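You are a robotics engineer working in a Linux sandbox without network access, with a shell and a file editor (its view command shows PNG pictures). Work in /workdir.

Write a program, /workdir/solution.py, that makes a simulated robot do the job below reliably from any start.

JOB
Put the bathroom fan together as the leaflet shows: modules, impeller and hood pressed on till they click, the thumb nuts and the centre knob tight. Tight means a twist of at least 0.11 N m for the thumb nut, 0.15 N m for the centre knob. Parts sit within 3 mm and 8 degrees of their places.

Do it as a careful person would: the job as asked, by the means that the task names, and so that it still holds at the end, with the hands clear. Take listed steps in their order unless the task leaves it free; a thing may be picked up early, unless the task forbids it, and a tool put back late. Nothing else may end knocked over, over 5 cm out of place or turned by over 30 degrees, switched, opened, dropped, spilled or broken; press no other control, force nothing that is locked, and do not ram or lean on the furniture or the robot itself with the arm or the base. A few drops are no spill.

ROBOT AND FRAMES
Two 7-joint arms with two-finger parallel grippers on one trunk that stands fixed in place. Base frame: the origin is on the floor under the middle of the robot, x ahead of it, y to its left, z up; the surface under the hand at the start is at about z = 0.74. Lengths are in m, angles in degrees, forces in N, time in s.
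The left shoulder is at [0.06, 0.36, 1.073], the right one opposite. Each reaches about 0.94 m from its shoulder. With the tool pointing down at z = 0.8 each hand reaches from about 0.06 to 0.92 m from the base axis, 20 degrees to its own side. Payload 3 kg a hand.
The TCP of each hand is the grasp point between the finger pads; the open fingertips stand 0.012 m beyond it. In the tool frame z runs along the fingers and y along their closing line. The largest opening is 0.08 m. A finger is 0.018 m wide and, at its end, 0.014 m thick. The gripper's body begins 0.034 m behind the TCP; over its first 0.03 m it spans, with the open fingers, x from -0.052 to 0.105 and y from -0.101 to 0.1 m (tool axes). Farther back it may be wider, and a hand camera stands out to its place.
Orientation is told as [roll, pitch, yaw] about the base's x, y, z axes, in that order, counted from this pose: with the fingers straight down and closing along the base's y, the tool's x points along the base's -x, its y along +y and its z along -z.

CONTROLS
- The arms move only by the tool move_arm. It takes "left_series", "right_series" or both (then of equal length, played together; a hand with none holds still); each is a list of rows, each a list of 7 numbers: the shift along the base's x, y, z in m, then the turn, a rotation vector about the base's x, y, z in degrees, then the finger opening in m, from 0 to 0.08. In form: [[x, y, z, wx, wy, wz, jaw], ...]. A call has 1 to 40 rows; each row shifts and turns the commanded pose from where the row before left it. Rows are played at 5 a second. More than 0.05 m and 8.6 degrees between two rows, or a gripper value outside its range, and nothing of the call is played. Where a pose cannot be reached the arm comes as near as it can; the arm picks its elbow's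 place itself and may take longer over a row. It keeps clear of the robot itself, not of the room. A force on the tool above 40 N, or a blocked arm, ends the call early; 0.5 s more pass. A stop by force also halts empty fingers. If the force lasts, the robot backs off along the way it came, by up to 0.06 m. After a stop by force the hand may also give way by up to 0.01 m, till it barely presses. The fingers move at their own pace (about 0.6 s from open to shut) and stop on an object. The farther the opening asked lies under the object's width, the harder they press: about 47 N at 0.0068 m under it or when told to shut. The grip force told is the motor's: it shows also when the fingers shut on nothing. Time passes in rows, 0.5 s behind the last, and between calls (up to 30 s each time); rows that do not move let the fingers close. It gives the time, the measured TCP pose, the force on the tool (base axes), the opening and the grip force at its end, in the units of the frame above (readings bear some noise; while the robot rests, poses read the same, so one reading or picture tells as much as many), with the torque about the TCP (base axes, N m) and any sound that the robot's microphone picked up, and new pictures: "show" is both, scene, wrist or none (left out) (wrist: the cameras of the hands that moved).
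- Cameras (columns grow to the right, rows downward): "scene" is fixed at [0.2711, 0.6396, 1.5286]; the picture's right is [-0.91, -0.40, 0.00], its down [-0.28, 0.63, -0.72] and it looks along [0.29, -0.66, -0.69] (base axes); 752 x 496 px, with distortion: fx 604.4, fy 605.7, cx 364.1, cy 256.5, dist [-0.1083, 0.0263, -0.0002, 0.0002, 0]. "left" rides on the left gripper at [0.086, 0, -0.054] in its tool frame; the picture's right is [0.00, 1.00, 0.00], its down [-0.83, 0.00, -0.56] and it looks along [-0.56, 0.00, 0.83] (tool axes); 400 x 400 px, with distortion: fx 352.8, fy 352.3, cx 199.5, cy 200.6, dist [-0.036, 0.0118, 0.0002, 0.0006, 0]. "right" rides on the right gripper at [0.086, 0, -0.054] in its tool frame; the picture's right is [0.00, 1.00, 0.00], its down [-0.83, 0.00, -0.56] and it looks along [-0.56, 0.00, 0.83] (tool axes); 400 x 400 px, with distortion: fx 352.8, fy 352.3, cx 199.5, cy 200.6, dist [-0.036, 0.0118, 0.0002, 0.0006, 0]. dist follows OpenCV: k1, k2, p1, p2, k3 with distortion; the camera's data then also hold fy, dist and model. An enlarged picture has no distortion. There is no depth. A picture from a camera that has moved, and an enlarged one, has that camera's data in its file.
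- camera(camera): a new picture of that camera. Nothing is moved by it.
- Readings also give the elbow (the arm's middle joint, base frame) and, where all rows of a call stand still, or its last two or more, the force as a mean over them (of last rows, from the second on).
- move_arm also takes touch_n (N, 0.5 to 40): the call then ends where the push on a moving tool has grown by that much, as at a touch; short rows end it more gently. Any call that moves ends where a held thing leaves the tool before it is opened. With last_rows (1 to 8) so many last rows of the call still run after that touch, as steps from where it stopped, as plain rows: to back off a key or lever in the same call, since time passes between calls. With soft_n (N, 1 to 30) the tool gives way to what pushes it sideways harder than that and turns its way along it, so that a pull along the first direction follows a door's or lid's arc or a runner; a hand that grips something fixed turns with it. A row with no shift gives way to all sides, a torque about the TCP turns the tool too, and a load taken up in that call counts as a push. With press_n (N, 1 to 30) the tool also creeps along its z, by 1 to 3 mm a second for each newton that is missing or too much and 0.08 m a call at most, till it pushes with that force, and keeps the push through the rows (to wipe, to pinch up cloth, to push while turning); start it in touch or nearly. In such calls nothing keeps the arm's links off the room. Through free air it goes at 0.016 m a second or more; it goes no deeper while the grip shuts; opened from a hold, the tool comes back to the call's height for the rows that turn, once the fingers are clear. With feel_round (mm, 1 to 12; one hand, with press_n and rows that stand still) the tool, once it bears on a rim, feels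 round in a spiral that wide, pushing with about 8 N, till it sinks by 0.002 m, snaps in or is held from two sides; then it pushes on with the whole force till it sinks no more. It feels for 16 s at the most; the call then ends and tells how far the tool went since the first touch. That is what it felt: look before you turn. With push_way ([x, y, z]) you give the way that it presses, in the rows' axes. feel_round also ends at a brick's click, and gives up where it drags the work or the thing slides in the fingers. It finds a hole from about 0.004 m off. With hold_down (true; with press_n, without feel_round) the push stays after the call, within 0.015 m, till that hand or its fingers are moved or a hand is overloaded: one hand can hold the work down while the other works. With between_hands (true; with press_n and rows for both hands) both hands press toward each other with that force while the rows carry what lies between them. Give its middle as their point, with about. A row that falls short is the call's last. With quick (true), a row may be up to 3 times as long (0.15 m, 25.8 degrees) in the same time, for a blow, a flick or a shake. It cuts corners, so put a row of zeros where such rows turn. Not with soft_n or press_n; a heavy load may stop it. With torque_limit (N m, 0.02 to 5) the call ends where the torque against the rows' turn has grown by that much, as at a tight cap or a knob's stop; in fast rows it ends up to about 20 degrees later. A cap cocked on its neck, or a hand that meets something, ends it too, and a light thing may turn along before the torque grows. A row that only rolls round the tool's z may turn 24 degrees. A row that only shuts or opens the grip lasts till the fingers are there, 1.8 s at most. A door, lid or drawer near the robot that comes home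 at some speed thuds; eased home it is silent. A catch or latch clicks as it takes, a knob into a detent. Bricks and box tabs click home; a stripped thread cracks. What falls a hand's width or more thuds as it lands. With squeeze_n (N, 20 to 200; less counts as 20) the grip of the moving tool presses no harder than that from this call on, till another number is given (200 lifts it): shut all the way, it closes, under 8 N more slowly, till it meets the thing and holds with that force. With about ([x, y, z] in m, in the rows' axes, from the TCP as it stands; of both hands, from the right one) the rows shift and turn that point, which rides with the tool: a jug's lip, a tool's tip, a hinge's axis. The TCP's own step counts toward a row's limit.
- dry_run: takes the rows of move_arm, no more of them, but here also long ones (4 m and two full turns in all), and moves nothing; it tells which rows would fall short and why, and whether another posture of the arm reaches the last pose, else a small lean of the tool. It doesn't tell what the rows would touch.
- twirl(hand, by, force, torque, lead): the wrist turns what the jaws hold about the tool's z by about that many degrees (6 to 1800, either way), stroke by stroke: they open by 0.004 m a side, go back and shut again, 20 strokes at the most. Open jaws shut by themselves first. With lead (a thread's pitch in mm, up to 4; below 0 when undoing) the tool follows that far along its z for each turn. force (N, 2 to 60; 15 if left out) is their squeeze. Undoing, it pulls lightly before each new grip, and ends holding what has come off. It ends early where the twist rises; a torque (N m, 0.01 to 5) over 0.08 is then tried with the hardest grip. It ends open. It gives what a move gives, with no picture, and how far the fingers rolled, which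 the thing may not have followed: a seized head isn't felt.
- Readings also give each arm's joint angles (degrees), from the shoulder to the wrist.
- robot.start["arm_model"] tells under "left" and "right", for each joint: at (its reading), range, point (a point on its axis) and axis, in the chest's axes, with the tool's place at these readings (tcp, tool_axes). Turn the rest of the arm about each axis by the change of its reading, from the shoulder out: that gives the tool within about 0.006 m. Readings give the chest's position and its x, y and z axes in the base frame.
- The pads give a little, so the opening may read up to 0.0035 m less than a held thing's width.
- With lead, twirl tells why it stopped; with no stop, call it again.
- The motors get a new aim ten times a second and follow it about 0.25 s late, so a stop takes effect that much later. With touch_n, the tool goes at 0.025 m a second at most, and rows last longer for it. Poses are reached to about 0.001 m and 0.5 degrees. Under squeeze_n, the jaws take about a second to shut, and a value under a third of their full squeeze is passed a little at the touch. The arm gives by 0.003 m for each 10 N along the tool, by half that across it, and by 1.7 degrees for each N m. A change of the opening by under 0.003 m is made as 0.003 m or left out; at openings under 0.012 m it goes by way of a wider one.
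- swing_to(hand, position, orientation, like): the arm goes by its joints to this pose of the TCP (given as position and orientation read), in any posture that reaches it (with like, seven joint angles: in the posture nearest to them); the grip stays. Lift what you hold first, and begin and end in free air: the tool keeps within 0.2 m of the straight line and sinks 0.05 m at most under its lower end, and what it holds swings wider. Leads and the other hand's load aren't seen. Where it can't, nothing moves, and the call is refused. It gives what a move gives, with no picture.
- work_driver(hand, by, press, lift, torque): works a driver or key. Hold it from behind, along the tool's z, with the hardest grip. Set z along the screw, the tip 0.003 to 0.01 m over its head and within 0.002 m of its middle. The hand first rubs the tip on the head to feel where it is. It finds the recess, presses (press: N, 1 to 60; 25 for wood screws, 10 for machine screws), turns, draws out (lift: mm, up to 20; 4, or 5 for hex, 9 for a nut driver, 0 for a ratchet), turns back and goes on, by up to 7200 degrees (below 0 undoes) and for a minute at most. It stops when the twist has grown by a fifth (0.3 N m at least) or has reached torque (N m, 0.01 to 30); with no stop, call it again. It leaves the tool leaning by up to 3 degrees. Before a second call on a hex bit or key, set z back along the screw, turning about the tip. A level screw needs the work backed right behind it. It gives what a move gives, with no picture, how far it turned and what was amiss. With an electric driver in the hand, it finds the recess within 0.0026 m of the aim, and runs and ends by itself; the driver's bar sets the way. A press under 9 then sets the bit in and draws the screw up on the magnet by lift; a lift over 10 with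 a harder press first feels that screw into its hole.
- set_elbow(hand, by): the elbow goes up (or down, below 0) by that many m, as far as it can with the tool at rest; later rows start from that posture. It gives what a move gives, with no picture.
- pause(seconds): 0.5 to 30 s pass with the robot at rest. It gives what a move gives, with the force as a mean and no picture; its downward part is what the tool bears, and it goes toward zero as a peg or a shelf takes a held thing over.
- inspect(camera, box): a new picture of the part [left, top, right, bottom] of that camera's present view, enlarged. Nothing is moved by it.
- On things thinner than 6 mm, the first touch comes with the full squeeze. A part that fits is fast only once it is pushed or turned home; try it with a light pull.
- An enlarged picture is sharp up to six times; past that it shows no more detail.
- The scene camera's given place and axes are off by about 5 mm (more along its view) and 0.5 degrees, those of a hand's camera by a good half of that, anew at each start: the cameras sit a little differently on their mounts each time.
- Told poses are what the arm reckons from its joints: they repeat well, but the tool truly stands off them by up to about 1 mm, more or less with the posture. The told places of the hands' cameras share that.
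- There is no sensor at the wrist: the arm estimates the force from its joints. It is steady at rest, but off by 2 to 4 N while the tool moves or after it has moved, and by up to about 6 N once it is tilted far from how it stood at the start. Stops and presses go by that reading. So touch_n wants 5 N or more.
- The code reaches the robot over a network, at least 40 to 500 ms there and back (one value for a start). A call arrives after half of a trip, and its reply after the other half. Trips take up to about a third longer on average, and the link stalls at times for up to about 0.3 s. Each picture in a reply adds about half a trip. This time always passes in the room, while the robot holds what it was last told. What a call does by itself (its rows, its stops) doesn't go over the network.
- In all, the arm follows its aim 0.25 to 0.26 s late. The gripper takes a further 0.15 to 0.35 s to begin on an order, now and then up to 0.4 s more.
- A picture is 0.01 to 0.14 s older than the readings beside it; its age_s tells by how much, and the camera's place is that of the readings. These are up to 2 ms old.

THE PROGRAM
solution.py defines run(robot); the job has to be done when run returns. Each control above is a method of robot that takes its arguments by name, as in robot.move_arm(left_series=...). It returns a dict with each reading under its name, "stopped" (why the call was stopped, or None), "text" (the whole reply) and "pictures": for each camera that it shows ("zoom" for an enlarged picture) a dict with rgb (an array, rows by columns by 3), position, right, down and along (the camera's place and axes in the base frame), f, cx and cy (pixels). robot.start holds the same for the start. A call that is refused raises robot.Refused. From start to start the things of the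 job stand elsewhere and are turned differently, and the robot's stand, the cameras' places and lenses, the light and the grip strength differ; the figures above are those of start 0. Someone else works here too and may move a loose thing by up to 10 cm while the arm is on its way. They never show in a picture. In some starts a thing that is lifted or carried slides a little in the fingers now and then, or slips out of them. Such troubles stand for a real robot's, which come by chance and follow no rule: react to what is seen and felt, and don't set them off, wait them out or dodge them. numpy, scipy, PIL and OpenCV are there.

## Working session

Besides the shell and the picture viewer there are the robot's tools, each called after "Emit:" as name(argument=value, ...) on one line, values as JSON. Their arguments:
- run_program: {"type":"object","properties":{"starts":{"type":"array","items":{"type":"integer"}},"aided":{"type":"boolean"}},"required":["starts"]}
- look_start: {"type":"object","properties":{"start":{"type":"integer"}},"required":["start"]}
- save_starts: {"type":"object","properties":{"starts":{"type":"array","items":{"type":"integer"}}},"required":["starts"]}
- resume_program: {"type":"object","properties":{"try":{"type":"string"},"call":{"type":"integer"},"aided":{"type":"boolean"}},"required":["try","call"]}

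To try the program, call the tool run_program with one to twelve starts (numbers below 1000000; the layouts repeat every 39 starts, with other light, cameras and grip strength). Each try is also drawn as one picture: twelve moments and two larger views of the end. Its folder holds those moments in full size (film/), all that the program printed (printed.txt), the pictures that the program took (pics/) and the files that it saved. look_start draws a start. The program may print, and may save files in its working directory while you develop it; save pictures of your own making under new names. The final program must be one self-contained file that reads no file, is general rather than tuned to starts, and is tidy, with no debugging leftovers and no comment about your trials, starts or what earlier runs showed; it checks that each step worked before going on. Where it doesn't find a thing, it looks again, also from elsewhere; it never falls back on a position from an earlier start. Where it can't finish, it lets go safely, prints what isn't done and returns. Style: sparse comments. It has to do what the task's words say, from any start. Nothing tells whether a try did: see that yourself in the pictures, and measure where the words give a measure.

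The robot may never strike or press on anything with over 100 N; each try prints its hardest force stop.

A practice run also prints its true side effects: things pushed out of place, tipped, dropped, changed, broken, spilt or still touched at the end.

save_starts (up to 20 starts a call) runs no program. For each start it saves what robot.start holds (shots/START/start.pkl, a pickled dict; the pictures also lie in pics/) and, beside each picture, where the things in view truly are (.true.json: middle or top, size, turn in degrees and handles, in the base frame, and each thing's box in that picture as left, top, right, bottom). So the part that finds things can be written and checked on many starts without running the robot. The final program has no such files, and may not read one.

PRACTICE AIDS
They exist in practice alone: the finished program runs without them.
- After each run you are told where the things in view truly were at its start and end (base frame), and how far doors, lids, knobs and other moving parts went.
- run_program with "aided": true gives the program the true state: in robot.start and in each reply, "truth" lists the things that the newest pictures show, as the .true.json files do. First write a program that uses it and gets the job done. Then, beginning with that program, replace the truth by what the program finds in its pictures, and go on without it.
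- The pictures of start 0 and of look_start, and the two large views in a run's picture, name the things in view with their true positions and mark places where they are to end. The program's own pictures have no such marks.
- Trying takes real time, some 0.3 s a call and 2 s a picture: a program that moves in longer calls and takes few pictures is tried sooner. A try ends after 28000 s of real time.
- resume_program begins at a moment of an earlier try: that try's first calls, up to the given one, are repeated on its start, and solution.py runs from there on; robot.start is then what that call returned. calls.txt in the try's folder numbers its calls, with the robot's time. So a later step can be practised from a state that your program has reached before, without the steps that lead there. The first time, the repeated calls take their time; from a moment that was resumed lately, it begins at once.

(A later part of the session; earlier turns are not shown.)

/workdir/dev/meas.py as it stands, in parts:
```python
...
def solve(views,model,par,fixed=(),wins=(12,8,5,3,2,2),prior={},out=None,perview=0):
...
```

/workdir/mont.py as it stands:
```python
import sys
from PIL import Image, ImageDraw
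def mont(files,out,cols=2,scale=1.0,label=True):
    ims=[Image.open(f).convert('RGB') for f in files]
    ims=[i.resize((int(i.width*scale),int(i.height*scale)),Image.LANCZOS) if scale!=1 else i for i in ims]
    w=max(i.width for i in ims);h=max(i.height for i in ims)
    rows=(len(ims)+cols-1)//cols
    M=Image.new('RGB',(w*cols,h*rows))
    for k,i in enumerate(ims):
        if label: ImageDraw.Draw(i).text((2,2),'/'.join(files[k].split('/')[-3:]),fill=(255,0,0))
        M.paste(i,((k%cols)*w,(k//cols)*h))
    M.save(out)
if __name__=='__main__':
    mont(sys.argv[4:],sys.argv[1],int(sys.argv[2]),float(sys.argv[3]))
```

```bash
mkdir -p /workdir/dev/src; cd /workdir/dev/src; cat > 10_geom.py <<'E'
"""Puts the bathroom fan together.

Lengths are in mm and angles in degrees, in the base frame with z counted from the table top.
Poses are 4 x 4 matrices.
"""
import itertools
from collections import namedtuple

import cv2
import numpy as np
from numpy.linalg import inv, norm
from scipy.spatial.transform import Rotation

TABLE = np.array([0.0, 0.0, 740.0])
X, Y, Z = np.eye(3)


class Trouble(Exception):
    """A step did not work."""


# ---------------------------------------------------------------- geometry

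def shift(x=0.0, y=0.0, z=0.0):
    pose = np.eye(4)
    pose[:3, 3] = x, y, z
    return pose


def turn(x=0.0, y=0.0, z=0.0):
    pose = np.eye(4)
    pose[:3, :3] = cv2.Rodrigues(np.radians([x, y, z]).astype(float))[0]
    return pose


def flat(x, y, z=0.0, yaw=0.0):
    return shift(x, y, z) @ turn(z=yaw)


DOWN = turn(y=180)


def tool(x, y, z, yaw=0.0, tilt=0.0):
    """A hand pose. A positive tilt lowers the camera's side."""
    return flat(x, y, z, yaw) @ turn(y=-tilt) @ DOWN


def place(pose, points):
    return np.asarray(points, float) @ pose[:3, :3].T + pose[:3, 3]


def rotvec(pose):
    return Rotation.from_matrix(pose[:3, :3]).as_rotvec(degrees=True)


def wrap(angle, period=360.0):
    return (angle + period / 2) % period - period / 2


def heading(vector):
    return np.degrees(np.arctan2(vector[1], vector[0]))


def lean(pose):
    return np.degrees(np.arccos(np.clip(pose[2, 2], -1, 1)))


def spoke(angles):
    a = np.radians(angles)
    return np.stack([np.cos(a), np.sin(a), 0 * a], -1)


def block(xs, ys, zs):
    return np.array(list(itertools.product(xs, ys, zs)), float)


def drum(radius, low, high, at=(0, 0), n=12):
    rim = spoke(np.arange(n) * 360 / n) * radius + (*at[:2], 0)
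    return np.vstack([rim + low * Z, rim + high * Z])

E
cat > 20_models.py <<'E'

# ---------------------------------------------------------------- what the parts look like
# An edge model has one row per sample: point, tangent, outward direction, the normals of the two
# faces that meet there (equal for a marking), and the colour by which inside exceeds outside.

BRIGHT = np.ones(3) / 3
DARK = -BRIGHT
GREEN = np.array([-0.5, 1.0, -0.5])
BLUE = np.array([-0.8, 0.0, 0.8])
WARM = -BLUE
TEAL = np.array([-1.0, 0.6, 0.4])
ANY = np.zeros(3)


def samples(points, tangent, out, face, other, colour):
    return np.stack(np.broadcast_arrays(points, tangent, out, face, other, colour), 1).astype(float)


def circle(radius, z, colour, face=None, at=(0, 0), angles=None, inward=False):
    """A marking on a level face or, with face, the outline of a cylinder's end."""
    out = spoke(np.arange(0, 360, 7.5) if angles is None else np.asarray(angles, float))
    points, tangent = out * radius + (*at[:2], z), np.cross(Z, out)
    if face is None:
        return samples(points, tangent, -out if inward else out, Z, Z, colour)
    return samples(points, tangent, out + face, face, out, colour)


def line(a, b, out, colour, faces=(Z, Z), n=8, margin=0.12):
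    a, b = np.array(a, float), np.array(b, float)
    points = a + np.outer(np.linspace(margin, 1 - margin, n), b - a)
    return samples(points, (b - a) / norm(b - a), out, *faces, colour)


def oblong(width, depth, z, colour, face=None, at=(0, 0), n=8, margin=0.12):
    half, rows = np.array([width, depth, 0]) / 2, []
    for out in (X, Y, -X, -Y):
        middle, along = out * half + (*at[:2], z), np.cross(Z, out) * half
        kind = (out, colour, (Z, Z)) if face is None else (out + face, colour, (face, out))
        rows.append(line(middle - along, middle + along, *kind, n, margin))
    return np.vstack(rows)


def cylinder(radius, low, high, colour):
    sides = [line(spoke(a) * radius + low * Z, spoke(a) * radius + high * Z, spoke(a), colour,
                  (spoke(a - 8), spoke(a + 8)), int(3 + (high - low) / 4)) for a in range(0, 360, 15)]
    return np.vstack([circle(radius, high, colour, Z), circle(radius, low, colour, -Z)] + sides)


def cuboid(xs, ys, zs, colour, bevel=0.0):
    ends, rows = np.array([xs, ys, zs], float), []
    for k, i, j in itertools.product(range(3), (0, 1), (0, 1)):
        u, v = (k + 1) % 3, (k + 2) % 3
        faces = np.eye(3)[u] * (2 * i - 1), np.eye(3)[v] * (2 * j - 1)
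        corner = np.eye(3)[u] * ends[u, i] + np.eye(3)[v] * ends[v, j] - bevel * sum(faces)
        a, b = corner + np.outer(ends[k], np.eye(3)[k])
        rows.append(line(a, b, sum(faces), colour, faces, 10))
    return np.vstack(rows)


STUDS = spoke(np.array([90, 210, 330])) * 55
SOCKETS = {"timer module": (-53, 57), "humidity module": (53, 57), "capacitor": (0, -61)}
TINTS = {"timer module": GREEN, "humidity module": BLUE}


def vent_edges():
    rows = []
    for a in range(0, 360, 30):
        rows.append(circle(39.8, 4.1, DARK, angles=a + np.linspace(7, 23, 4)))
        rows.append(circle(25.95, 4.1, DARK, angles=a + np.linspace(8, 22, 3), inward=True))
        for out in (spoke(a + 90), spoke(a - 90)):
            ends = np.outer((26, 40), spoke(a)) + 1.65 * out + 4.8 * Z
            rows.append(line(*ends, out + Z, BRIGHT, (Z, out), 3, 0.25))
    return np.vstack(rows)


def socket_edges(name):
    at = SOCKETS[name]
    if name == "capacitor":
        return np.vstack([circle(13.6, 15.5, WARM, Z, at), circle(10.55, 15.5, X, at=at, inward=True)])
    return np.vstack([oblong(25.1, 11, 13.8, DARK, at=at, n=6, margin=0.2),
                      oblong(35.7, 21.7, 13.8, TINTS[name], Z, at, 7)])


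def motor_edges():
    rows = [circle(20.9, 35.3, ANY, Z), circle(6, 39.4, ANY, angles=range(0, 360, 15))]
    for stud in STUDS:
        a = heading(stud)
        rows.append(circle(3.27, 13.2, DARK, at=stud, angles=range(0, 360, 20)))
        rows.append(circle(9.43, 13.2, BRIGHT, Z, stud, a + np.linspace(-115, 115, 20)))
        rows.append(circle(9.43, 10.5, ANY, -Z, stud, a + np.linspace(-115, 115, 12)))
        for out in (spoke(a + 90), spoke(a - 90)):
            rows.append(line(*(np.outer((30, 48), spoke(a)) + 7 * out + 13.2 * Z), out + Z, BRIGHT, (Z, out), 6))
    return np.vstack(rows)


def hood_edges():
    rows = [oblong(177.2, 177.2, 78.6, BRIGHT, Z, n=20), oblong(177.2, 177.2, 0.5, BRIGHT, -Z, n=14)]
    return np.vstack(rows)


def module_edges(name):
    return np.vstack([cuboid((-18, 18), (-11, 11), (9, 36), TINTS[name], 0.45),
                      cuboid((-12, 12), (-5, 5), (0, 9), DARK, 0.15)])


EDGES = {
    "back plate": np.vstack([vent_edges(), oblong(163.9, 163.9, 19.9, DARK, n=14)]
                            + [socket_edges(name) for name in SOCKETS]),
    "rubber bush": cylinder(7.95, 0.9, 9.1, DARK),
    "motor": motor_edges(),
    "thumb nut": np.vstack([cylinder(10.05, 0.6, 11.3, WARM), circle(2.65, 11.6, DARK, Z)]),
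    "timer module": module_edges("timer module"),
    "humidity module": module_edges("humidity module"),
    "capacitor": np.vstack([cylinder(9.9, 1.3, 32.7, WARM), circle(7, 34.2, DARK)]),
    "impeller": np.vstack([circle(3.37, 24.9, DARK), circle(17, 24.9, ANY, Z)]),
    "hood": hood_edges(),
    "filter mat": np.vstack([circle(60, 4.2, DARK, Z), circle(55.9, 4.2, BRIGHT), circle(24, 15, DARK, Z),
                             circle(24, 4.2, DARK, -Z)]),
    "front disc": np.vstack([circle(71.6, 3, BRIGHT, Z), circle(71.6, 0, WARM, -Z), circle(3.58, 16, DARK)]),
    "centre knob": cylinder(12.7, 0.3, 15.3, ANY),
}

E
cat > 30_vision.py <<'E'

# ---------------------------------------------------------------- measuring in pictures

Fit = namedtuple("Fit", "pose support seen")


class View:
    """An undistorted picture and its camera. Blind areas are convex outlines of things in front."""

    def __init__(self, picture, mount):
        u, _, v = np.linalg.svd(np.array([picture[k] for k in ("right", "down", "along")], float).T)
        self.told = shift(*(np.array(picture["position"]) * 1000 - TABLE))
        self.told[:3, :3] = u @ v
        self.pose = self.told @ mount
        self.f, self.centre = picture["f"], np.array([picture["cx"], picture["cy"]])
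        self.rgb = picture["rgb"]
        self.image = cv2.GaussianBlur(self.rgb.astype(np.float32), (0, 0), 0.8)
        self.size = np.array(self.rgb.shape[1::-1])
        self.blind = np.zeros(self.rgb.shape[:2], np.uint8)

    def project(self, points):
        local = (points - self.pose[:3, 3]) @ self.pose[:3, :3]
        return local[..., :2] / np.maximum(local[..., 2:], 1.0) * self.f + self.centre

    def ground(self, pixels, z=0.0):
        plane = (np.asarray(pixels, float) - self.centre) / self.f
        rays = np.concatenate([plane, np.ones(plane.shape[:-1] + (1,))], -1) @ self.pose[:3, :3].T
        return self.pose[:3, 3] + rays * ((z - self.pose[2, 3]) / rays[..., 2:])

    def scale(self, point):
        return self.f / norm(point - self.pose[:3, 3])

    def cover(self, corners, mask=None):
        mask = self.blind if mask is None else mask
        hull = cv2.convexHull(np.clip(self.project(corners), -9000, 9000).round().astype(np.int32))
        cv2.fillConvexPoly(mask, hull, 1)
        return mask

    def shows(self, pixels):
        inside = np.all((pixels > 3) & (pixels < self.size - 4), -1)
        u, v = np.moveaxis(np.clip(pixels, 0, self.size - 1).astype(int), -1, 0)
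        return inside & (self.blind[v, u] == 0)

    def sample(self, pixels, image=None):
        pixels = pixels.astype(np.float32)
        return cv2.remap(self.image if image is None else image, pixels[..., 0], pixels[..., 1], cv2.INTER_LINEAR,
                         borderMode=cv2.BORDER_REPLICATE)


def visible(view, edges, pose):
    """The model's samples that face the camera, with their pixels and outward normals there."""
    points = place(pose, edges[:, 0])
    tangent, out, face, other = np.moveaxis(edges[:, 1:5] @ pose[:3, :3].T, 1, 0)
    sight = points - view.pose[:3, 3]
    sight /= norm(sight, axis=1, keepdims=True)
    a, b = np.sum(sight * face, 1), np.sum(sight * other, 1)
    marking = np.all(face == other, 1)
    pixels = view.project(points)
    keep = np.where(marking, a < -0.1, a * b < 0) & view.shows(pixels)
    along = view.project(points + 0.1 * tangent) - pixels
    normals = along[:, ::-1] * (1, -1) / (norm(along, axis=1, keepdims=True) + 1e-9)
    normals *= np.sign(np.sum(normals * (view.project(points + 0.1 * out) - pixels), 1))[:, None]
    return edges[keep], pixels[keep], normals[keep]


def contrast(step, colours):
    """Strength of a colour step (samples x trials x rgb) in the sense that each sample expects."""
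    signed = np.einsum("nsk,nk->ns", step, colours)
    return np.where(colours.any(1)[:, None], signed, norm(step, axis=2) / 2)


def match(view, edges, pose, window):
    """Looks across each visible sample for its edge. Gives model points, pixels found, normals, count."""
    edges, pixels, normals = visible(view, edges, pose)
    if not len(edges):
        return np.zeros((0, 3)), np.zeros((0, 2)), np.zeros((0, 2)), 0
    steps = np.arange(-window - 1, window + 1.01, 0.5)
    track = pixels[:, None] + normals[:, None] * steps[:, None]
    aside = normals[:, None, ::-1] * (1.5, -1.5)
    profile = (view.sample(track - aside) + view.sample(track) + view.sample(track + aside)) / 3
    strength = contrast(profile[:, :-2] - profile[:, 2:], edges[:, 5])
    best = np.argmax(strength[:, 1:-1], 1) + 1
    a, b, c = (strength[np.arange(len(best)), best + k] for k in (-1, 0, 1))
    offset = steps[best + 1] + 0.25 * np.clip((a - c) / np.minimum(a - 2 * b + c, -1e-6), -2, 2)
    good = (b > 2.0) & (b >= a) & (b >= c)
    return edges[good, 0], (pixels + normals * offset[:, None])[good], normals[good], len(edges)


def nudge(step):
    return shift(*step[:3]) @ turn(*step[3:])


def adjust(misses, start, spread, width):
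    """Robust Gauss-Newton on misses(x), with x held near zero by its expected spread."""
    x, free = start.copy(), np.flatnonzero(spread)
    for _ in range(3):
        miss = misses(x)
        slope = np.stack([(misses(x + 0.01 * np.eye(len(x))[k]) - miss) / 0.01 for k in free], 1)
        weight = 0.3 / (1 + (miss / width) ** 2) / width ** 2
        prior = 1 / spread[free] ** 2
        x[free] -= np.linalg.solve(slope.T @ (slope * weight[:, None]) + np.diag(prior),
                                   slope.T @ (weight * miss) + prior * x[free])
    return x


def fit(views, edges, pose, spread, reach=2.0, frame=None):
    """Refines a pose that is within reach mm. spread: how far it may shift and turn in frame's axes."""
    frame = shift(*pose[:3, 3]) if frame is None else frame
    spread, x, rest = np.array(spread, float), np.zeros(6), inv(frame) @ pose

    def moved(x):
        return frame @ nudge(x) @ rest

    def misses(x):
        at = moved(x)
        return np.concatenate([np.sum((view.project(place(at, points)) - pixels) * normals, 1)
                               for view, (points, pixels, normals, _) in zip(views, found)])

    scale = max(view.scale(pose[:3, 3]) for view in views)
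    for window in np.geomspace(max(3.0, reach * scale), 2.5, 5):
        found = [match(view, edges, moved(x), window) for view in views]
        x = adjust(misses, x, spread, max(0.6, window / 4))
    seen = sum(count for *_, count in found)
    return Fit(moved(x), np.sum(np.abs(misses(x)) < max(1.0, 0.2 * scale)) / max(seen, 1), seen)


def snap(view, edges, poses, reach):
    """The best of some poses, each tried at level shifts of up to reach mm."""
    scale = view.scale(poses[0][:3, 3])
    blur = max(1.0, reach * scale / 14)
    image = cv2.GaussianBlur(view.image, (0, 0), blur * 0.7)
    grid = np.arange(-reach, reach + 0.01, blur / scale)
    offsets = np.stack(np.meshgrid(grid, grid, [0.0]), -1).reshape(-1, 3)
    best = (-np.inf, poses[0])
    for pose in poses:
        shown, _, normals = visible(view, edges, pose)
        if len(shown) < 8:
            continue
        shown, normals = shown[::1 + len(shown) // 120], normals[::1 + len(shown) // 120, None]
        pixels = view.project(place(pose, shown[:, 0])[:, None] + offsets)
        step = view.sample(pixels - normals * blur, image) - view.sample(pixels + normals * blur, image)
        score = np.tanh(contrast(step, shown[:, 5]) / 20).mean(0)
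        if score.max() > best[0]:
            best = (score.max(), shift(*offsets[score.argmax()]) @ pose)
    return best[1]


def calibrate(views, edges, pose, mount):
    """The camera's true seat on its mount, from several views of one thing that stands on the table."""
    spread = np.array([3, 3, 3, 0.3, 0.3, 0.3] + [9, 9, 0, 0, 0, 9] + [0.25, 0.25, 0.25] * len(views), float)
    x = np.concatenate([mount[:3, 3], rotvec(mount), np.zeros(len(spread) - 6)])
    own = [fit([view], edges, pose, (5, 5, 5, 0.5, 0.5, 2), 3.0).pose for view in views]
    found = [match(view, edges, at, 2.5) for view, at in zip(views, own)]

    def misses(x):
        rows = []
        for view, (points, pixels, normals, _), error in zip(views, found, x[12:].reshape(-1, 3)):
            view.pose = shift(*error) @ view.told @ nudge(x[:6])
            rows.append(np.sum((view.project(place(pose @ nudge(x[6:12]), points)) - pixels) * normals, 1))
        return np.concatenate(rows)

    for width in (8.0, 2.0, 0.6):
        x = adjust(misses, x, spread, width)
    return nudge(x[:6]), pose @ nudge(x[6:12]), np.median(np.abs(misses(x)))

E
cat > 40_arm.py <<'E'

# ---------------------------------------------------------------- one arm and its camera

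CAMERA = np.array([[0, -0.828, -0.5607, 86], [1, 0, 0, 0], [0, -0.5607, 0.828, -54], [0, 0, 0, 1]])


class Arm:
    def __init__(self, robot, side):
        self.robot, self.side = robot, side
        self.sign = 1 if side == "left" else -1
        self.shoulder = np.array([60, 360 * self.sign, 333.0])
        self.lens = robot.start["pictures"][side]
        self.mount = np.eye(4)
        self.jaw = 80.0
        self.heard = ""
        self.take(robot.start)

    def take(self, reply):
        self.reply = reply
        self.pose = shift(*(np.array(reply[self.side + "_position"]) * 1000 - TABLE))
        self.pose[:3, :3] = Rotation.from_euler("xyz", reply[self.side + "_orientation"], degrees=True).as_matrix()
        self.pose = self.pose @ DOWN
        self.gap = reply[self.side + "_finger_gap"] * 1000
        self.force = np.array(reply[self.side + "_wrist_force"])
        self.heard += reply["text"]
        return reply

    @property
    def at(self):
        return self.pose[:3, 3]

    def split(self, pose):
        """A pose's yaw, counted so that the wrist never turns through its stop, and the tilt that is left."""
        _, _, z, w = Rotation.from_matrix((pose @ DOWN)[:3, :3]).as_quat()
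        middle = heading(pose[:3, 3] - self.shoulder) - 45 * self.sign
        yaw = middle + wrap(2 * np.degrees(np.arctan2(z, w)) - middle)
        return yaw, rotvec(turn(z=-yaw) @ pose @ DOWN)

    def path(self, goals, pace):
        poses = [self.pose]
        for goal in goals:
            start = poses[-1]
            a, b = (np.r_[p[:3, 3], np.hstack(self.split(p))] for p in (start, goal))
            n = int(np.ceil(max(1, norm((b - a)[:3]) / pace, norm((b - a)[3:]) / 8)))
            poses += [flat(*v[:4]) @ turn(*v[4:]) @ DOWN for v in np.linspace(a, b, n + 1)[1:]]
        return poses

    def rows(self, poses):
        return [[*((b - a)[:3, 3] / 1000).tolist(), *rotvec(b @ a.T).tolist(), self.jaw / 1000]
                for a, b in zip(poses, poses[1:])]

    def play(self, rows, **options):
        for first in range(0, len(rows), 40):
            reply = self.take(self.robot.move_arm(**{self.side + "_series": rows[first:first + 40]}, **options))
            if reply["stopped"]:
                break
        return reply

    def go(self, *goals, pace=45.0, **options):
        return self.play(self.rows(self.path(goals, pace)), **options)

    def grip(self, opening, **options):
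        self.jaw = opening
        return self.play(self.rows([self.pose] * 2), **options)

    def look(self, point=None, radius=None):
        """A picture, enlarged about a point if one is given."""
        height, width = self.lens["rgb"].shape[:2]
        box = [0, 0, width, height]
        if point is not None:
            local = place(inv(self.pose @ CAMERA @ self.mount), point)
            half = np.clip(self.lens["f"] * radius / local[2], 34, width / 2)
            middle = local[:2] / local[2] * self.lens["f"] + (self.lens["cx"], self.lens["cy"])
            middle = np.clip(middle, half, np.array([width, height]) - half)
            box = np.r_[middle - half, middle + half].round().astype(int).tolist()
        view = View(self.robot.inspect(camera=self.side, box=box)["pictures"]["zoom"], self.mount)
        for side in (1, -1):
            for corners in (block((-10, 10), (-0.6, 15.5), (-7, 13)), block((-11.5, 11.5), (6, 27), (-35, -5))):
                view.cover(place(self.pose, (corners + Y * self.gap / 2) * (1, side, 1)))
        return view

    def facing(self, point, distance, yaw=0.0, tilt=0.0):
        """The hand pose that has a point in the middle of the picture."""
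        pose = tool(0, 0, 0, yaw, tilt)
        return shift(*(point - place(pose @ CAMERA, Z * distance))) @ pose

E
cat > ../build.sh <<'E'
#!/bin/bash
# usage: build.sh [extra dev files...]
cd /workdir; cat dev/src/*.py > solution.py; for f in "$@"; do cat dev/$f >> solution.py; done; python3 -m py_compile solution.py
E
chmod +x ../build.sh
cat > ../t_common.py <<'E'

import pickle
LOG=[]
def truth(robot,name,i=0,r=None):
    t=[t for t in (r or robot.start)['truth'] if name in t['name']][i]
    return flat(*(np.array(t['centre'][:2])*1000),0,t['yaw'])
def fmt(p): return f"{np.round(p[:3,3],2)} yaw {heading(p[:3,0]):.2f} lean {lean(p):.2f}"
def draw(name,view,edges=None,pose=None):
    im=cv2.resize(view.rgb,None,fx=1.5,fy=1.5)
    if edges is not None:
        for u in visible(view,edges,pose)[1]: cv2.circle(im,tuple(((u+.5)*1.5*16-8).astype(int)),18,(255,0,0),-1,cv2.LINE_AA,4)
    cv2.imwrite(f'x_{len(LOG):03d}_{name.replace(" ","")}.png',im[...,::-1]); LOG.append(name)
def say(a,tag=''):
    r=a.reply; extra=[l for l in r['text'].split('\n') if not l.startswith(('left_','right_','chest','clock')) and 'allow a turn' not in l]
    print(tag,a.side[0],r['clock'],np.round(a.at,2),r[a.side+'_orientation'],'F',a.force,'T',r[a.side+'_wrist_torque'],'gap',round(a.gap,1),r[a.side+'_finger_force'],extra)
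def seeit(a,name,pose,rad,spread=(5,5,.5,0,0,3),z=5,reach=5):
    v=a.look(pose[:3,3]+Z*z,rad); E=EDGES[name]
    f=fit([v],E,snap(v,E,[pose],reach),spread); draw(name,v,E,f.pose); print('see',name,fmt(f.pose),round(f.support,2),f.seen); return f.pose
def calib(a,P):
    vs=[]
    for yaw,tilt,d in [(0,0,280),(-60,0,280),(-120,5,260),(20,12,260)]:
        a.go(a.facing(P[:3,3],d,yaw*a.sign,tilt)); vs.append(a.look(P[:3,3],110))
    a.mount,P,m=calibrate(vs,EDGES['back plate'],P,a.mount); print('cal',np.round(a.mount[:3,3],2),np.round(rotvec(a.mount),2),fmt(P),m)
    return P
def up(a,z=150): return shift(0,0,z-a.at[2])@a.pose
E
cat > ../t1.py <<'E'
def run(robot):
    L,R=Arm(robot,'left'),Arm(robot,'right')
    R.go(tool(420,-450,330))
    P=calib(L,truth(robot,'plate'))
    L.go(up(L,200),tool(560,150,150))
    say(L,'base')
    for d in [(0,0,0),(0,0,0),(.3,0,0),(.3,0,0),(.3,0,0),(0,.5,0),(0,-.5,0),(0,0,-.5),(-1,0,0),(0,0,0),(2,0,0),(0,0,0)]:
        L.play([[d[0]/1e3,d[1]/1e3,d[2]/1e3,0,0,0,.08]]); say(L,d)
    for i in range(3):
        g=tool(560+20*i,150-30*i,150-20*i,20*i); L.go(g); say(L,'go')
        for k in range(3): L.go(g); say(L,'  again')
    B=truth(robot,'bush',0)
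    L.go(up(L,150),L.facing(B[:3,3],170)); B=seeit(L,'rubber bush',B,20,(5,5,.5,0,0,0))
    L.jaw=28; L.go(tool(*B[:2,3],60),tool(*B[:2,3],13.5),pace=25); say(L,'down'); B=seeit(L,'rubber bush',B,20,(5,5,.5,0,0,0),reach=2)
    L.grip(0,squeeze_n=20); say(L,'grip'); B=seeit(L,'rubber bush',B,20,(5,5,.5,0,0,0),reach=2); H=inv(L.pose)@B; print('H',fmt(H))
    S=place(P,STUDS[2]); S=min(place(P,STUDS),key=lambda s:-s[1])
    L.go(up(L,100),tool(*S[:2],100)); say(L,'over')
    P=seeit(L,'back plate',P,110,(5,5,1,.2,.2,3)); S=min(place(P,STUDS),key=lambda s:-s[1])
    B=seeit(L,'rubber bush',L.pose@H,20,(5,5,.5,0,0,0),reach=2); H=inv(L.pose)@B; print('H',fmt(H))
    g=lambda z: shift(*(S+Z*z-place(L.pose,H[:3,3])))@L.pose
    L.go(g(42)); say(L,'above'); L.go(g(41)); say(L,'above'); print(S); draw('ab',L.look(S+Z*37,25))
    L.go(g(6),touch_n=8); say(L,'in'); draw('in',L.look(S+Z*15,25))
    L.grip(24); L.go(up(L,100)); draw('done',L.look(S+Z*15,25)); say(L)
E
../build.sh t_common.py t1.py
```

```text
(no output)
```

Emit:
run_program(starts=[0], aided=true)

```text
start 0: the program ran to its end; ended at 72 s after 51 calls; force stops 1, the hardest at 40 N; side effects: none; picture: runs/008_start0/film.png
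truly, at the start (base frame, m): fan back plate middle [0.643, -0.136, 0.758], turned -74.0 degrees; rubber bush middle [0.507, 0.246, 0.745], turned -17.0 degrees; rubber bush middle [0.482, -0.21, 0.745], turned 127.0 degrees; rubber bush middle [0.508, 0.056, 0.745], turned -85.0 degrees; fan motor middle [0.659, 0.05, 0.769], turned -90.0 degrees; capacitor middle [0.457, -0.005, 0.757], turned -139.0 degrees; filter mat middle [0.864, -0.491, 0.748], turned 101.0 degrees; front disc middle [0.486, -0.35, 0.748], turned 80.0 degrees; thumb nut middle [0.501, 0.133, 0.746], turned -161.0 degrees; thumb nut middle [0.742, 0.102, 0.746], turned 144.0 degrees; thumb nut middle [0.525, 0.021, 0.746], turned 91.0 degrees; impeller middle [0.732, 0.26, 0.753], turned -150.0 degrees; timer module middle [0.743, 0.039, 0.751], turned -174.0 degrees; humidity module middle [0.469, -0.158, 0.751], turned -82.0 degrees; fan hood middle [0.675, -0.385, 0.801], turned -91.0 degrees; centre knob middle [0.491, -0.534, 0.749], turned 58.0 degrees
truly, at the end (base frame, m): fan back plate middle [0.643, -0.136, 0.758], turned -74.0 degrees; rubber bush middle [0.573, -0.122, 0.751], turned -69.0 degrees; rubber bush middle [0.482, -0.21, 0.745], turned 127.0 degrees; rubber bush middle [0.508, 0.056, 0.745], turned -85.0 degrees; fan motor middle [0.659, 0.05, 0.769], turned -90.0 degrees; capacitor middle [0.457, -0.005, 0.757], turned -139.0 degrees; filter mat middle [0.864, -0.491, 0.748], turned 101.0 degrees; front disc middle [0.486, -0.35, 0.748], turned 80.0 degrees; thumb nut middle [0.501, 0.133, 0.746], turned -161.0 degrees; thumb nut middle [0.742, 0.102, 0.746], turned 144.0 degrees; thumb nut middle [0.525, 0.021, 0.746], turned 91.0 degrees; impeller middle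 [0.732, 0.26, 0.753], turned -150.0 degrees; timer module middle [0.743, 0.039, 0.751], turned -174.0 degrees; humidity module middle [0.469, -0.158, 0.751], turned -82.0 degrees; fan hood middle [0.675, -0.385, 0.801], turned -91.0 degrees; centre knob middle [0.491, -0.534, 0.749], turned 58.0 degrees
-0.3] gap 79.9 0.0 []
  again l 49.5 [599.9  90.7 109.8] [14.7, 26.8, 11.9] F [-0.2 -0.8  2.6] T [0.27, -0.12, -0.13] gap 79.9 0.2 []
  again l 51.6 [599.9  89.7 110.2] [14.7, 27.1, 11.9] F [-0.3 -0.2  1.9] T [0.16, 0.03, -0.18] gap 79.9 0.1 []
see rubber bush [5.0520e+02 2.4632e+02 7.0000e-02] yaw -17.00 lean 0.00 1.0 58
down l 56.6 [505.1 246.9  20.1] [-12.6, 33.7, 13.2] F [-2.1 -1.6  6. ] T [0.3, -0.07, 0.01] gap 27.7 0.1 ['stops so far: 1, the hardest at 40 N', 'stopped in row 7 (left hand): the force on the tool passed its limit at 40 N (the readings are from after the stop); the commanded pose is now the measured one']
see rubber bush [5.0504e+02 2.4599e+02 4.5000e-01] yaw -17.00 lean 0.00 0.98 58
grip l 59.0 [505.2 247.1  20.1] [-12.6, 33.6, 13.2] F [-0.6 -1.2  2.4] T [0.21, -0.13, -0.01] gap 13.9 16.0 ['stops so far: 1, the hardest at 40 N']
see rubber bush [5.0522e+02 2.4587e+02 3.7000e-01] yaw -17.00 lean 0.00 0.78 32
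H [-10.7    2.44  16.44] yaw -140.41 lean 144.38
over l 63.5 [600.3 -90.1  99.7] [4.5, 28.2, -11.3] F [ 0.1 -0.9  2.4] T [0.18, -0.19, -0.36] gap 13.5 17.5 ['left hand out of reach, approached as far as the arm can: row 10 (row 10: the arm is stretched; short by 0.005 m and 0.0 degrees)', 'stops so far: 1, the hardest at 40 N']
see back plate [ 6.4134e+02 -1.3424e+02  2.9000e-01] yaw -74.47 lean 0.02 0.94 145
see rubber bush [602.64 -86.2   80.35] yaw -49.82 lean 15.61 0.67 33
H [-10.49   2.99  16.62] yaw -140.41 lean 144.38
above l 65.7 [599.  -90.7  96.4] [4.6, 28.3, -11.3] F [-1.3 -1.5  1.5] T [0.24, -0.29, -0.41] gap 13.5 17.7 ['left hand out of reach, approached as far as the arm can: row 1 (row 1: the arm is stretched; short by 0.037 m and 3.0 degrees)', 'stops so far: 1, the hardest at 40 N']
above l 66.7 [598.8 -90.9  95.1] [4.6, 28.3, -11.3] F [-1.2 -1.3  1.8] T [0.26, -0.37, -0.31] gap 13.5 17.4 ['left hand out of reach, approached as far as the arm can: row 1 (row 1: the arm is stretched; short by 0.036 m and 3.0 degrees)', 'stops so far: 1, the hardest at 40 N']
[ 6.02087926e+02 -9.57124550e+01  2.67311653e-01]
in l 68.2 [597.8 -90.3  92.3] [4.3, 28.7, -11.5] F [ 0.  -0.6  1.6] T [0.28, 0.0, -0.28] gap 13.5 17.6 ['left hand out of reach, approached as far as the arm can: row 1 (row 1: the arm is stretched; short by 0.032 m and 3.0 degrees)', 'stops so far: 1, the hardest at 40 N']
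 l 71.8 [597.1 -90.7 101. ] [4.4, 28.0, -11.5] F [ 1.  -0.4  0.2] T [0.18, 0.03, -0.12] gap 23.8 0.0 ['stops so far: 1, the hardest at 40 N']
```

```bash
cd /workdir; R=$(ls -d runs/* | tail -1); cut -c1-260 $R/printed.txt; python3 mont.py tmp/a.png 4 0.7 $R/x_*.png
```

```text
cal [ 2.44 -1.59  3.79] [-0.37 -0.26  0.34] [ 641.18 -134.13    0.  ] yaw -74.41 lean 0.00 0.24169679885083079
base l 18.8 [559.  149.5 150.1] [-7.0, 21.7, 5.2] F [-1.3 -1.   0.6] T [0.21, -0.16, -0.02] gap 79.9 0.1 []
(0, 0, 0) l 19.9 [559.3 149.7 150.1] [-6.7, 21.7, 5.2] F [-1.1 -0.5  0.4] T [0.11, -0.12, -0.05] gap 79.9 0.0 []
(0, 0, 0) l 20.9 [559.3 149.7 150.1] [-6.7, 21.7, 5.2] F [-1.  -0.5  0.4] T [0.1, -0.11, -0.05] gap 79.9 0.0 []
(0.3, 0, 0) l 21.9 [559.3 149.7 150.1] [-6.7, 21.7, 5.2] F [-1.  -0.6  0.5] T [0.11, -0.11, -0.06] gap 79.9 0.1 []
(0.3, 0, 0) l 22.9 [560.4 150.1 150.1] [-6.7, 21.7, 5.3] F [-0.9 -0.7  0.6] T [0.11, -0.11, -0.03] gap 79.9 0.1 []
(0.3, 0, 0) l 23.9 [560.3 150.  150.1] [-6.7, 21.7, 5.3] F [-0.9 -0.7  0.7] T [0.11, -0.11, -0.03] gap 79.9 0.1 []
(0, 0.5, 0) l 25.0 [560.3 150.  150.1] [-6.7, 21.7, 5.3] F [-0.9 -0.7  0.6] T [0.11, -0.11, -0.03] gap 79.9 0.0 []
(0, -0.5, 0) l 26.0 [560.3 150.  150.1] [-6.7, 21.7, 5.3] F [-0.9 -0.7  0.7] T [0.11, -0.1, -0.03] gap 79.9 0.1 []
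(0, 0, -0.5) l 27.0 [560.3 150.  150.1] [-6.7, 21.7, 5.3] F [-1.  -0.8  0.7] T [0.12, -0.11, -0.03] gap 79.9 0.0 []
(-1, 0, 0) l 28.0 [559.3 149.6 150. ] [-6.7, 21.7, 5.3] F [-0.3 -0.6  0.7] T [0.02, -0.03, -0.04] gap 79.9 0.1 []
(0, 0, 0) l 29.1 [559.3 149.6 150.1] [-6.7, 21.7, 5.3] F [-0.3 -0.5  0.6] T [0.01, -0.03, -0.04] gap 79.9 0.0 []
(2, 0, 0) l 30.1 [561.6 149.4 150.3] [-6.7, 21.7, 5.3] F [-0.5 -0.8  1.2] T [0.03, -0.04, -0.09] gap 79.9 0.1 []
(0, 0, 0) l 31.1 [561.6 149.3 150.3] [-6.7, 21.7, 5.3] F [-0.4 -0.8  1. ] T [0.03, -0.03, -0.08] gap 79.9 0.1 []
go l 32.6 [559.8 150.3 150. ] [-6.7, 21.7, 5.3] F [ 0.4 -1.3  0.5] T [0.09, 0.17, -0.15] gap 79.9 0.2 []
  again l 34.0 [559.8 150.3 150. ] [-6.7, 21.7, 5.3] F [ 0.4 -1.2  0.5] T [0.08, 0.17, -0.16] gap 79.9 0.0 []
  again l 35.4 [560.4 149.4 150.2] [-6.4, 21.8, 5.4] F [ 0.2 -1.5  0.4] T [0.05, 0.17, -0.18] gap 79.9 0.1 []
  again l 36.8 [559.7 150.4 148.8] [-6.9, 21.6, 5.2] F [-0.1 -1.6  1. ] T [0.25, 0.06, -0.09] gap 79.9 0.1 []
go l 38.5 [581.3 120.4 130.3] [3.9, 24.7, 8.8] F [0.8 0.2 1.5] T [0.02, -0.17, -0.17] gap 79.9 0.1 []
  again l 40.1 [578.9 119.7 130.3] [3.8, 24.7, 8.2] F [-0.9  0.1  2.2] T [0.18, -0.3, -0.21] gap 79.9 0.1 []
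  again l 41.7 [580.2 120.  129.8] [3.8, 24.7, 8.2] F [-1.1 -1.   1.9] T [0.16, -0.22, -0.32] gap 79.9 0.1 []
  again l 43.3 [580.3 120.  129.9] [3.8, 24.7, 8.2] F [-0.6 -0.9  1.1] T [0.16, -0.13, -0.25] gap 79.9 0.0 []
go l 45.5 [599.9  89.7 110.1] [14.3, 26.7, 11.8] F [-0.4 -0.5  1.8] T [0.02, -0.09, -0.33] gap 79.9 0.2 []
  again l 47.5 [600.4  90.1 110. ] [14.4, 26.7, 12.0] F [ 0.9 -0.5  0.8] T [0.16, 0.13, -0.3] gap 79.9 0.0 []
  again l 49.5 [599.9  90.7 109.8] [14.7, 26.8, 11.9] F [-0.2 -0.8  2.6] T [0.27, -0.12, -0.13] gap 79.9 0.2 []
  again l 51.6 [599.9  89.7 110.2] [14.7, 27.1, 11.9] F [-0.3 -0.2  1.9] T [0.16, 0.03, -0.18] gap 79.9 0.1 []
see rubber bush [5.0520e+02 2.4632e+02 7.0000e-02] yaw -17.00 lean 0.00 1.0 58
down l 56.6 [505.1 246.9  20.1] [-12.6, 33.7, 13.2] F [-2.1 -1.6  6. ] T [0.3, -0.07, 0.01] gap 27.7 0.1 ['stops so far: 1, the hardest at 40 N', 'stopped in row 7 (left hand): the force on the tool passed its limit at 40 N (the readings are from after the sto
see rubber bush [5.0504e+02 2.4599e+02 4.5000e-01] yaw -17.00 lean 0.00 0.98 58
grip l 59.0 [505.2 247.1  20.1] [-12.6, 33.6, 13.2] F [-0.6 -1.2  2.4] T [0.21, -0.13, -0.01] gap 13.9 16.0 ['stops so far: 1, the hardest at 40 N']
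see rubber bush [5.0522e+02 2.4587e+02 3.7000e-01] yaw -17.00 lean 0.00 0.78 32
H [-10.7    2.44  16.44] yaw -140.41 lean 144.38
over l 63.5 [600.3 -90.1  99.7] [4.5, 28.2, -11.3] F [ 0.1 -0.9  2.4] T [0.18, -0.19, -0.36] gap 13.5 17.5 ['left hand out of reach, approached as far as the arm can: row 10 (row 10: the arm is stretched; short by 0.005 m and 0.0 degrees)', 'stops so far: 1, t
see back plate [ 6.4134e+02 -1.3424e+02  2.9000e-01] yaw -74.47 lean 0.02 0.94 145
see rubber bush [602.64 -86.2   80.35] yaw -49.82 lean 15.61 0.67 33
H [-10.49   2.99  16.62] yaw -140.41 lean 144.38
above l 65.7 [599.  -90.7  96.4] [4.6, 28.3, -11.3] F [-1.3 -1.5  1.5] T [0.24, -0.29, -0.41] gap 13.5 17.7 ['left hand out of reach, approached as far as the arm can: row 1 (row 1: the arm is stretched; short by 0.037 m and 3.0 degrees)', 'stops so far: 1, th
above l 66.7 [598.8 -90.9  95.1] [4.6, 28.3, -11.3] F [-1.2 -1.3  1.8] T [0.26, -0.37, -0.31] gap 13.5 17.4 ['left hand out of reach, approached as far as the arm can: row 1 (row 1: the arm is stretched; short by 0.036 m and 3.0 degrees)', 'stops so far: 1, th
[ 6.02087926e+02 -9.57124550e+01  2.67311653e-01]
in l 68.2 [597.8 -90.3  92.3] [4.3, 28.7, -11.5] F [ 0.  -0.6  1.6] T [0.28, 0.0, -0.28] gap 13.5 17.6 ['left hand out of reach, approached as far as the arm can: row 1 (row 1: the arm is stretched; short by 0.032 m and 3.0 degrees)', 'stops so far: 1, the har
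 l 71.8 [597.1 -90.7 101. ] [4.4, 28.0, -11.5] F [ 1.  -0.4  0.2] T [0.18, 0.03, -0.12] gap 23.8 0.0 ['stops so far: 1, the hardest at 40 N']
```

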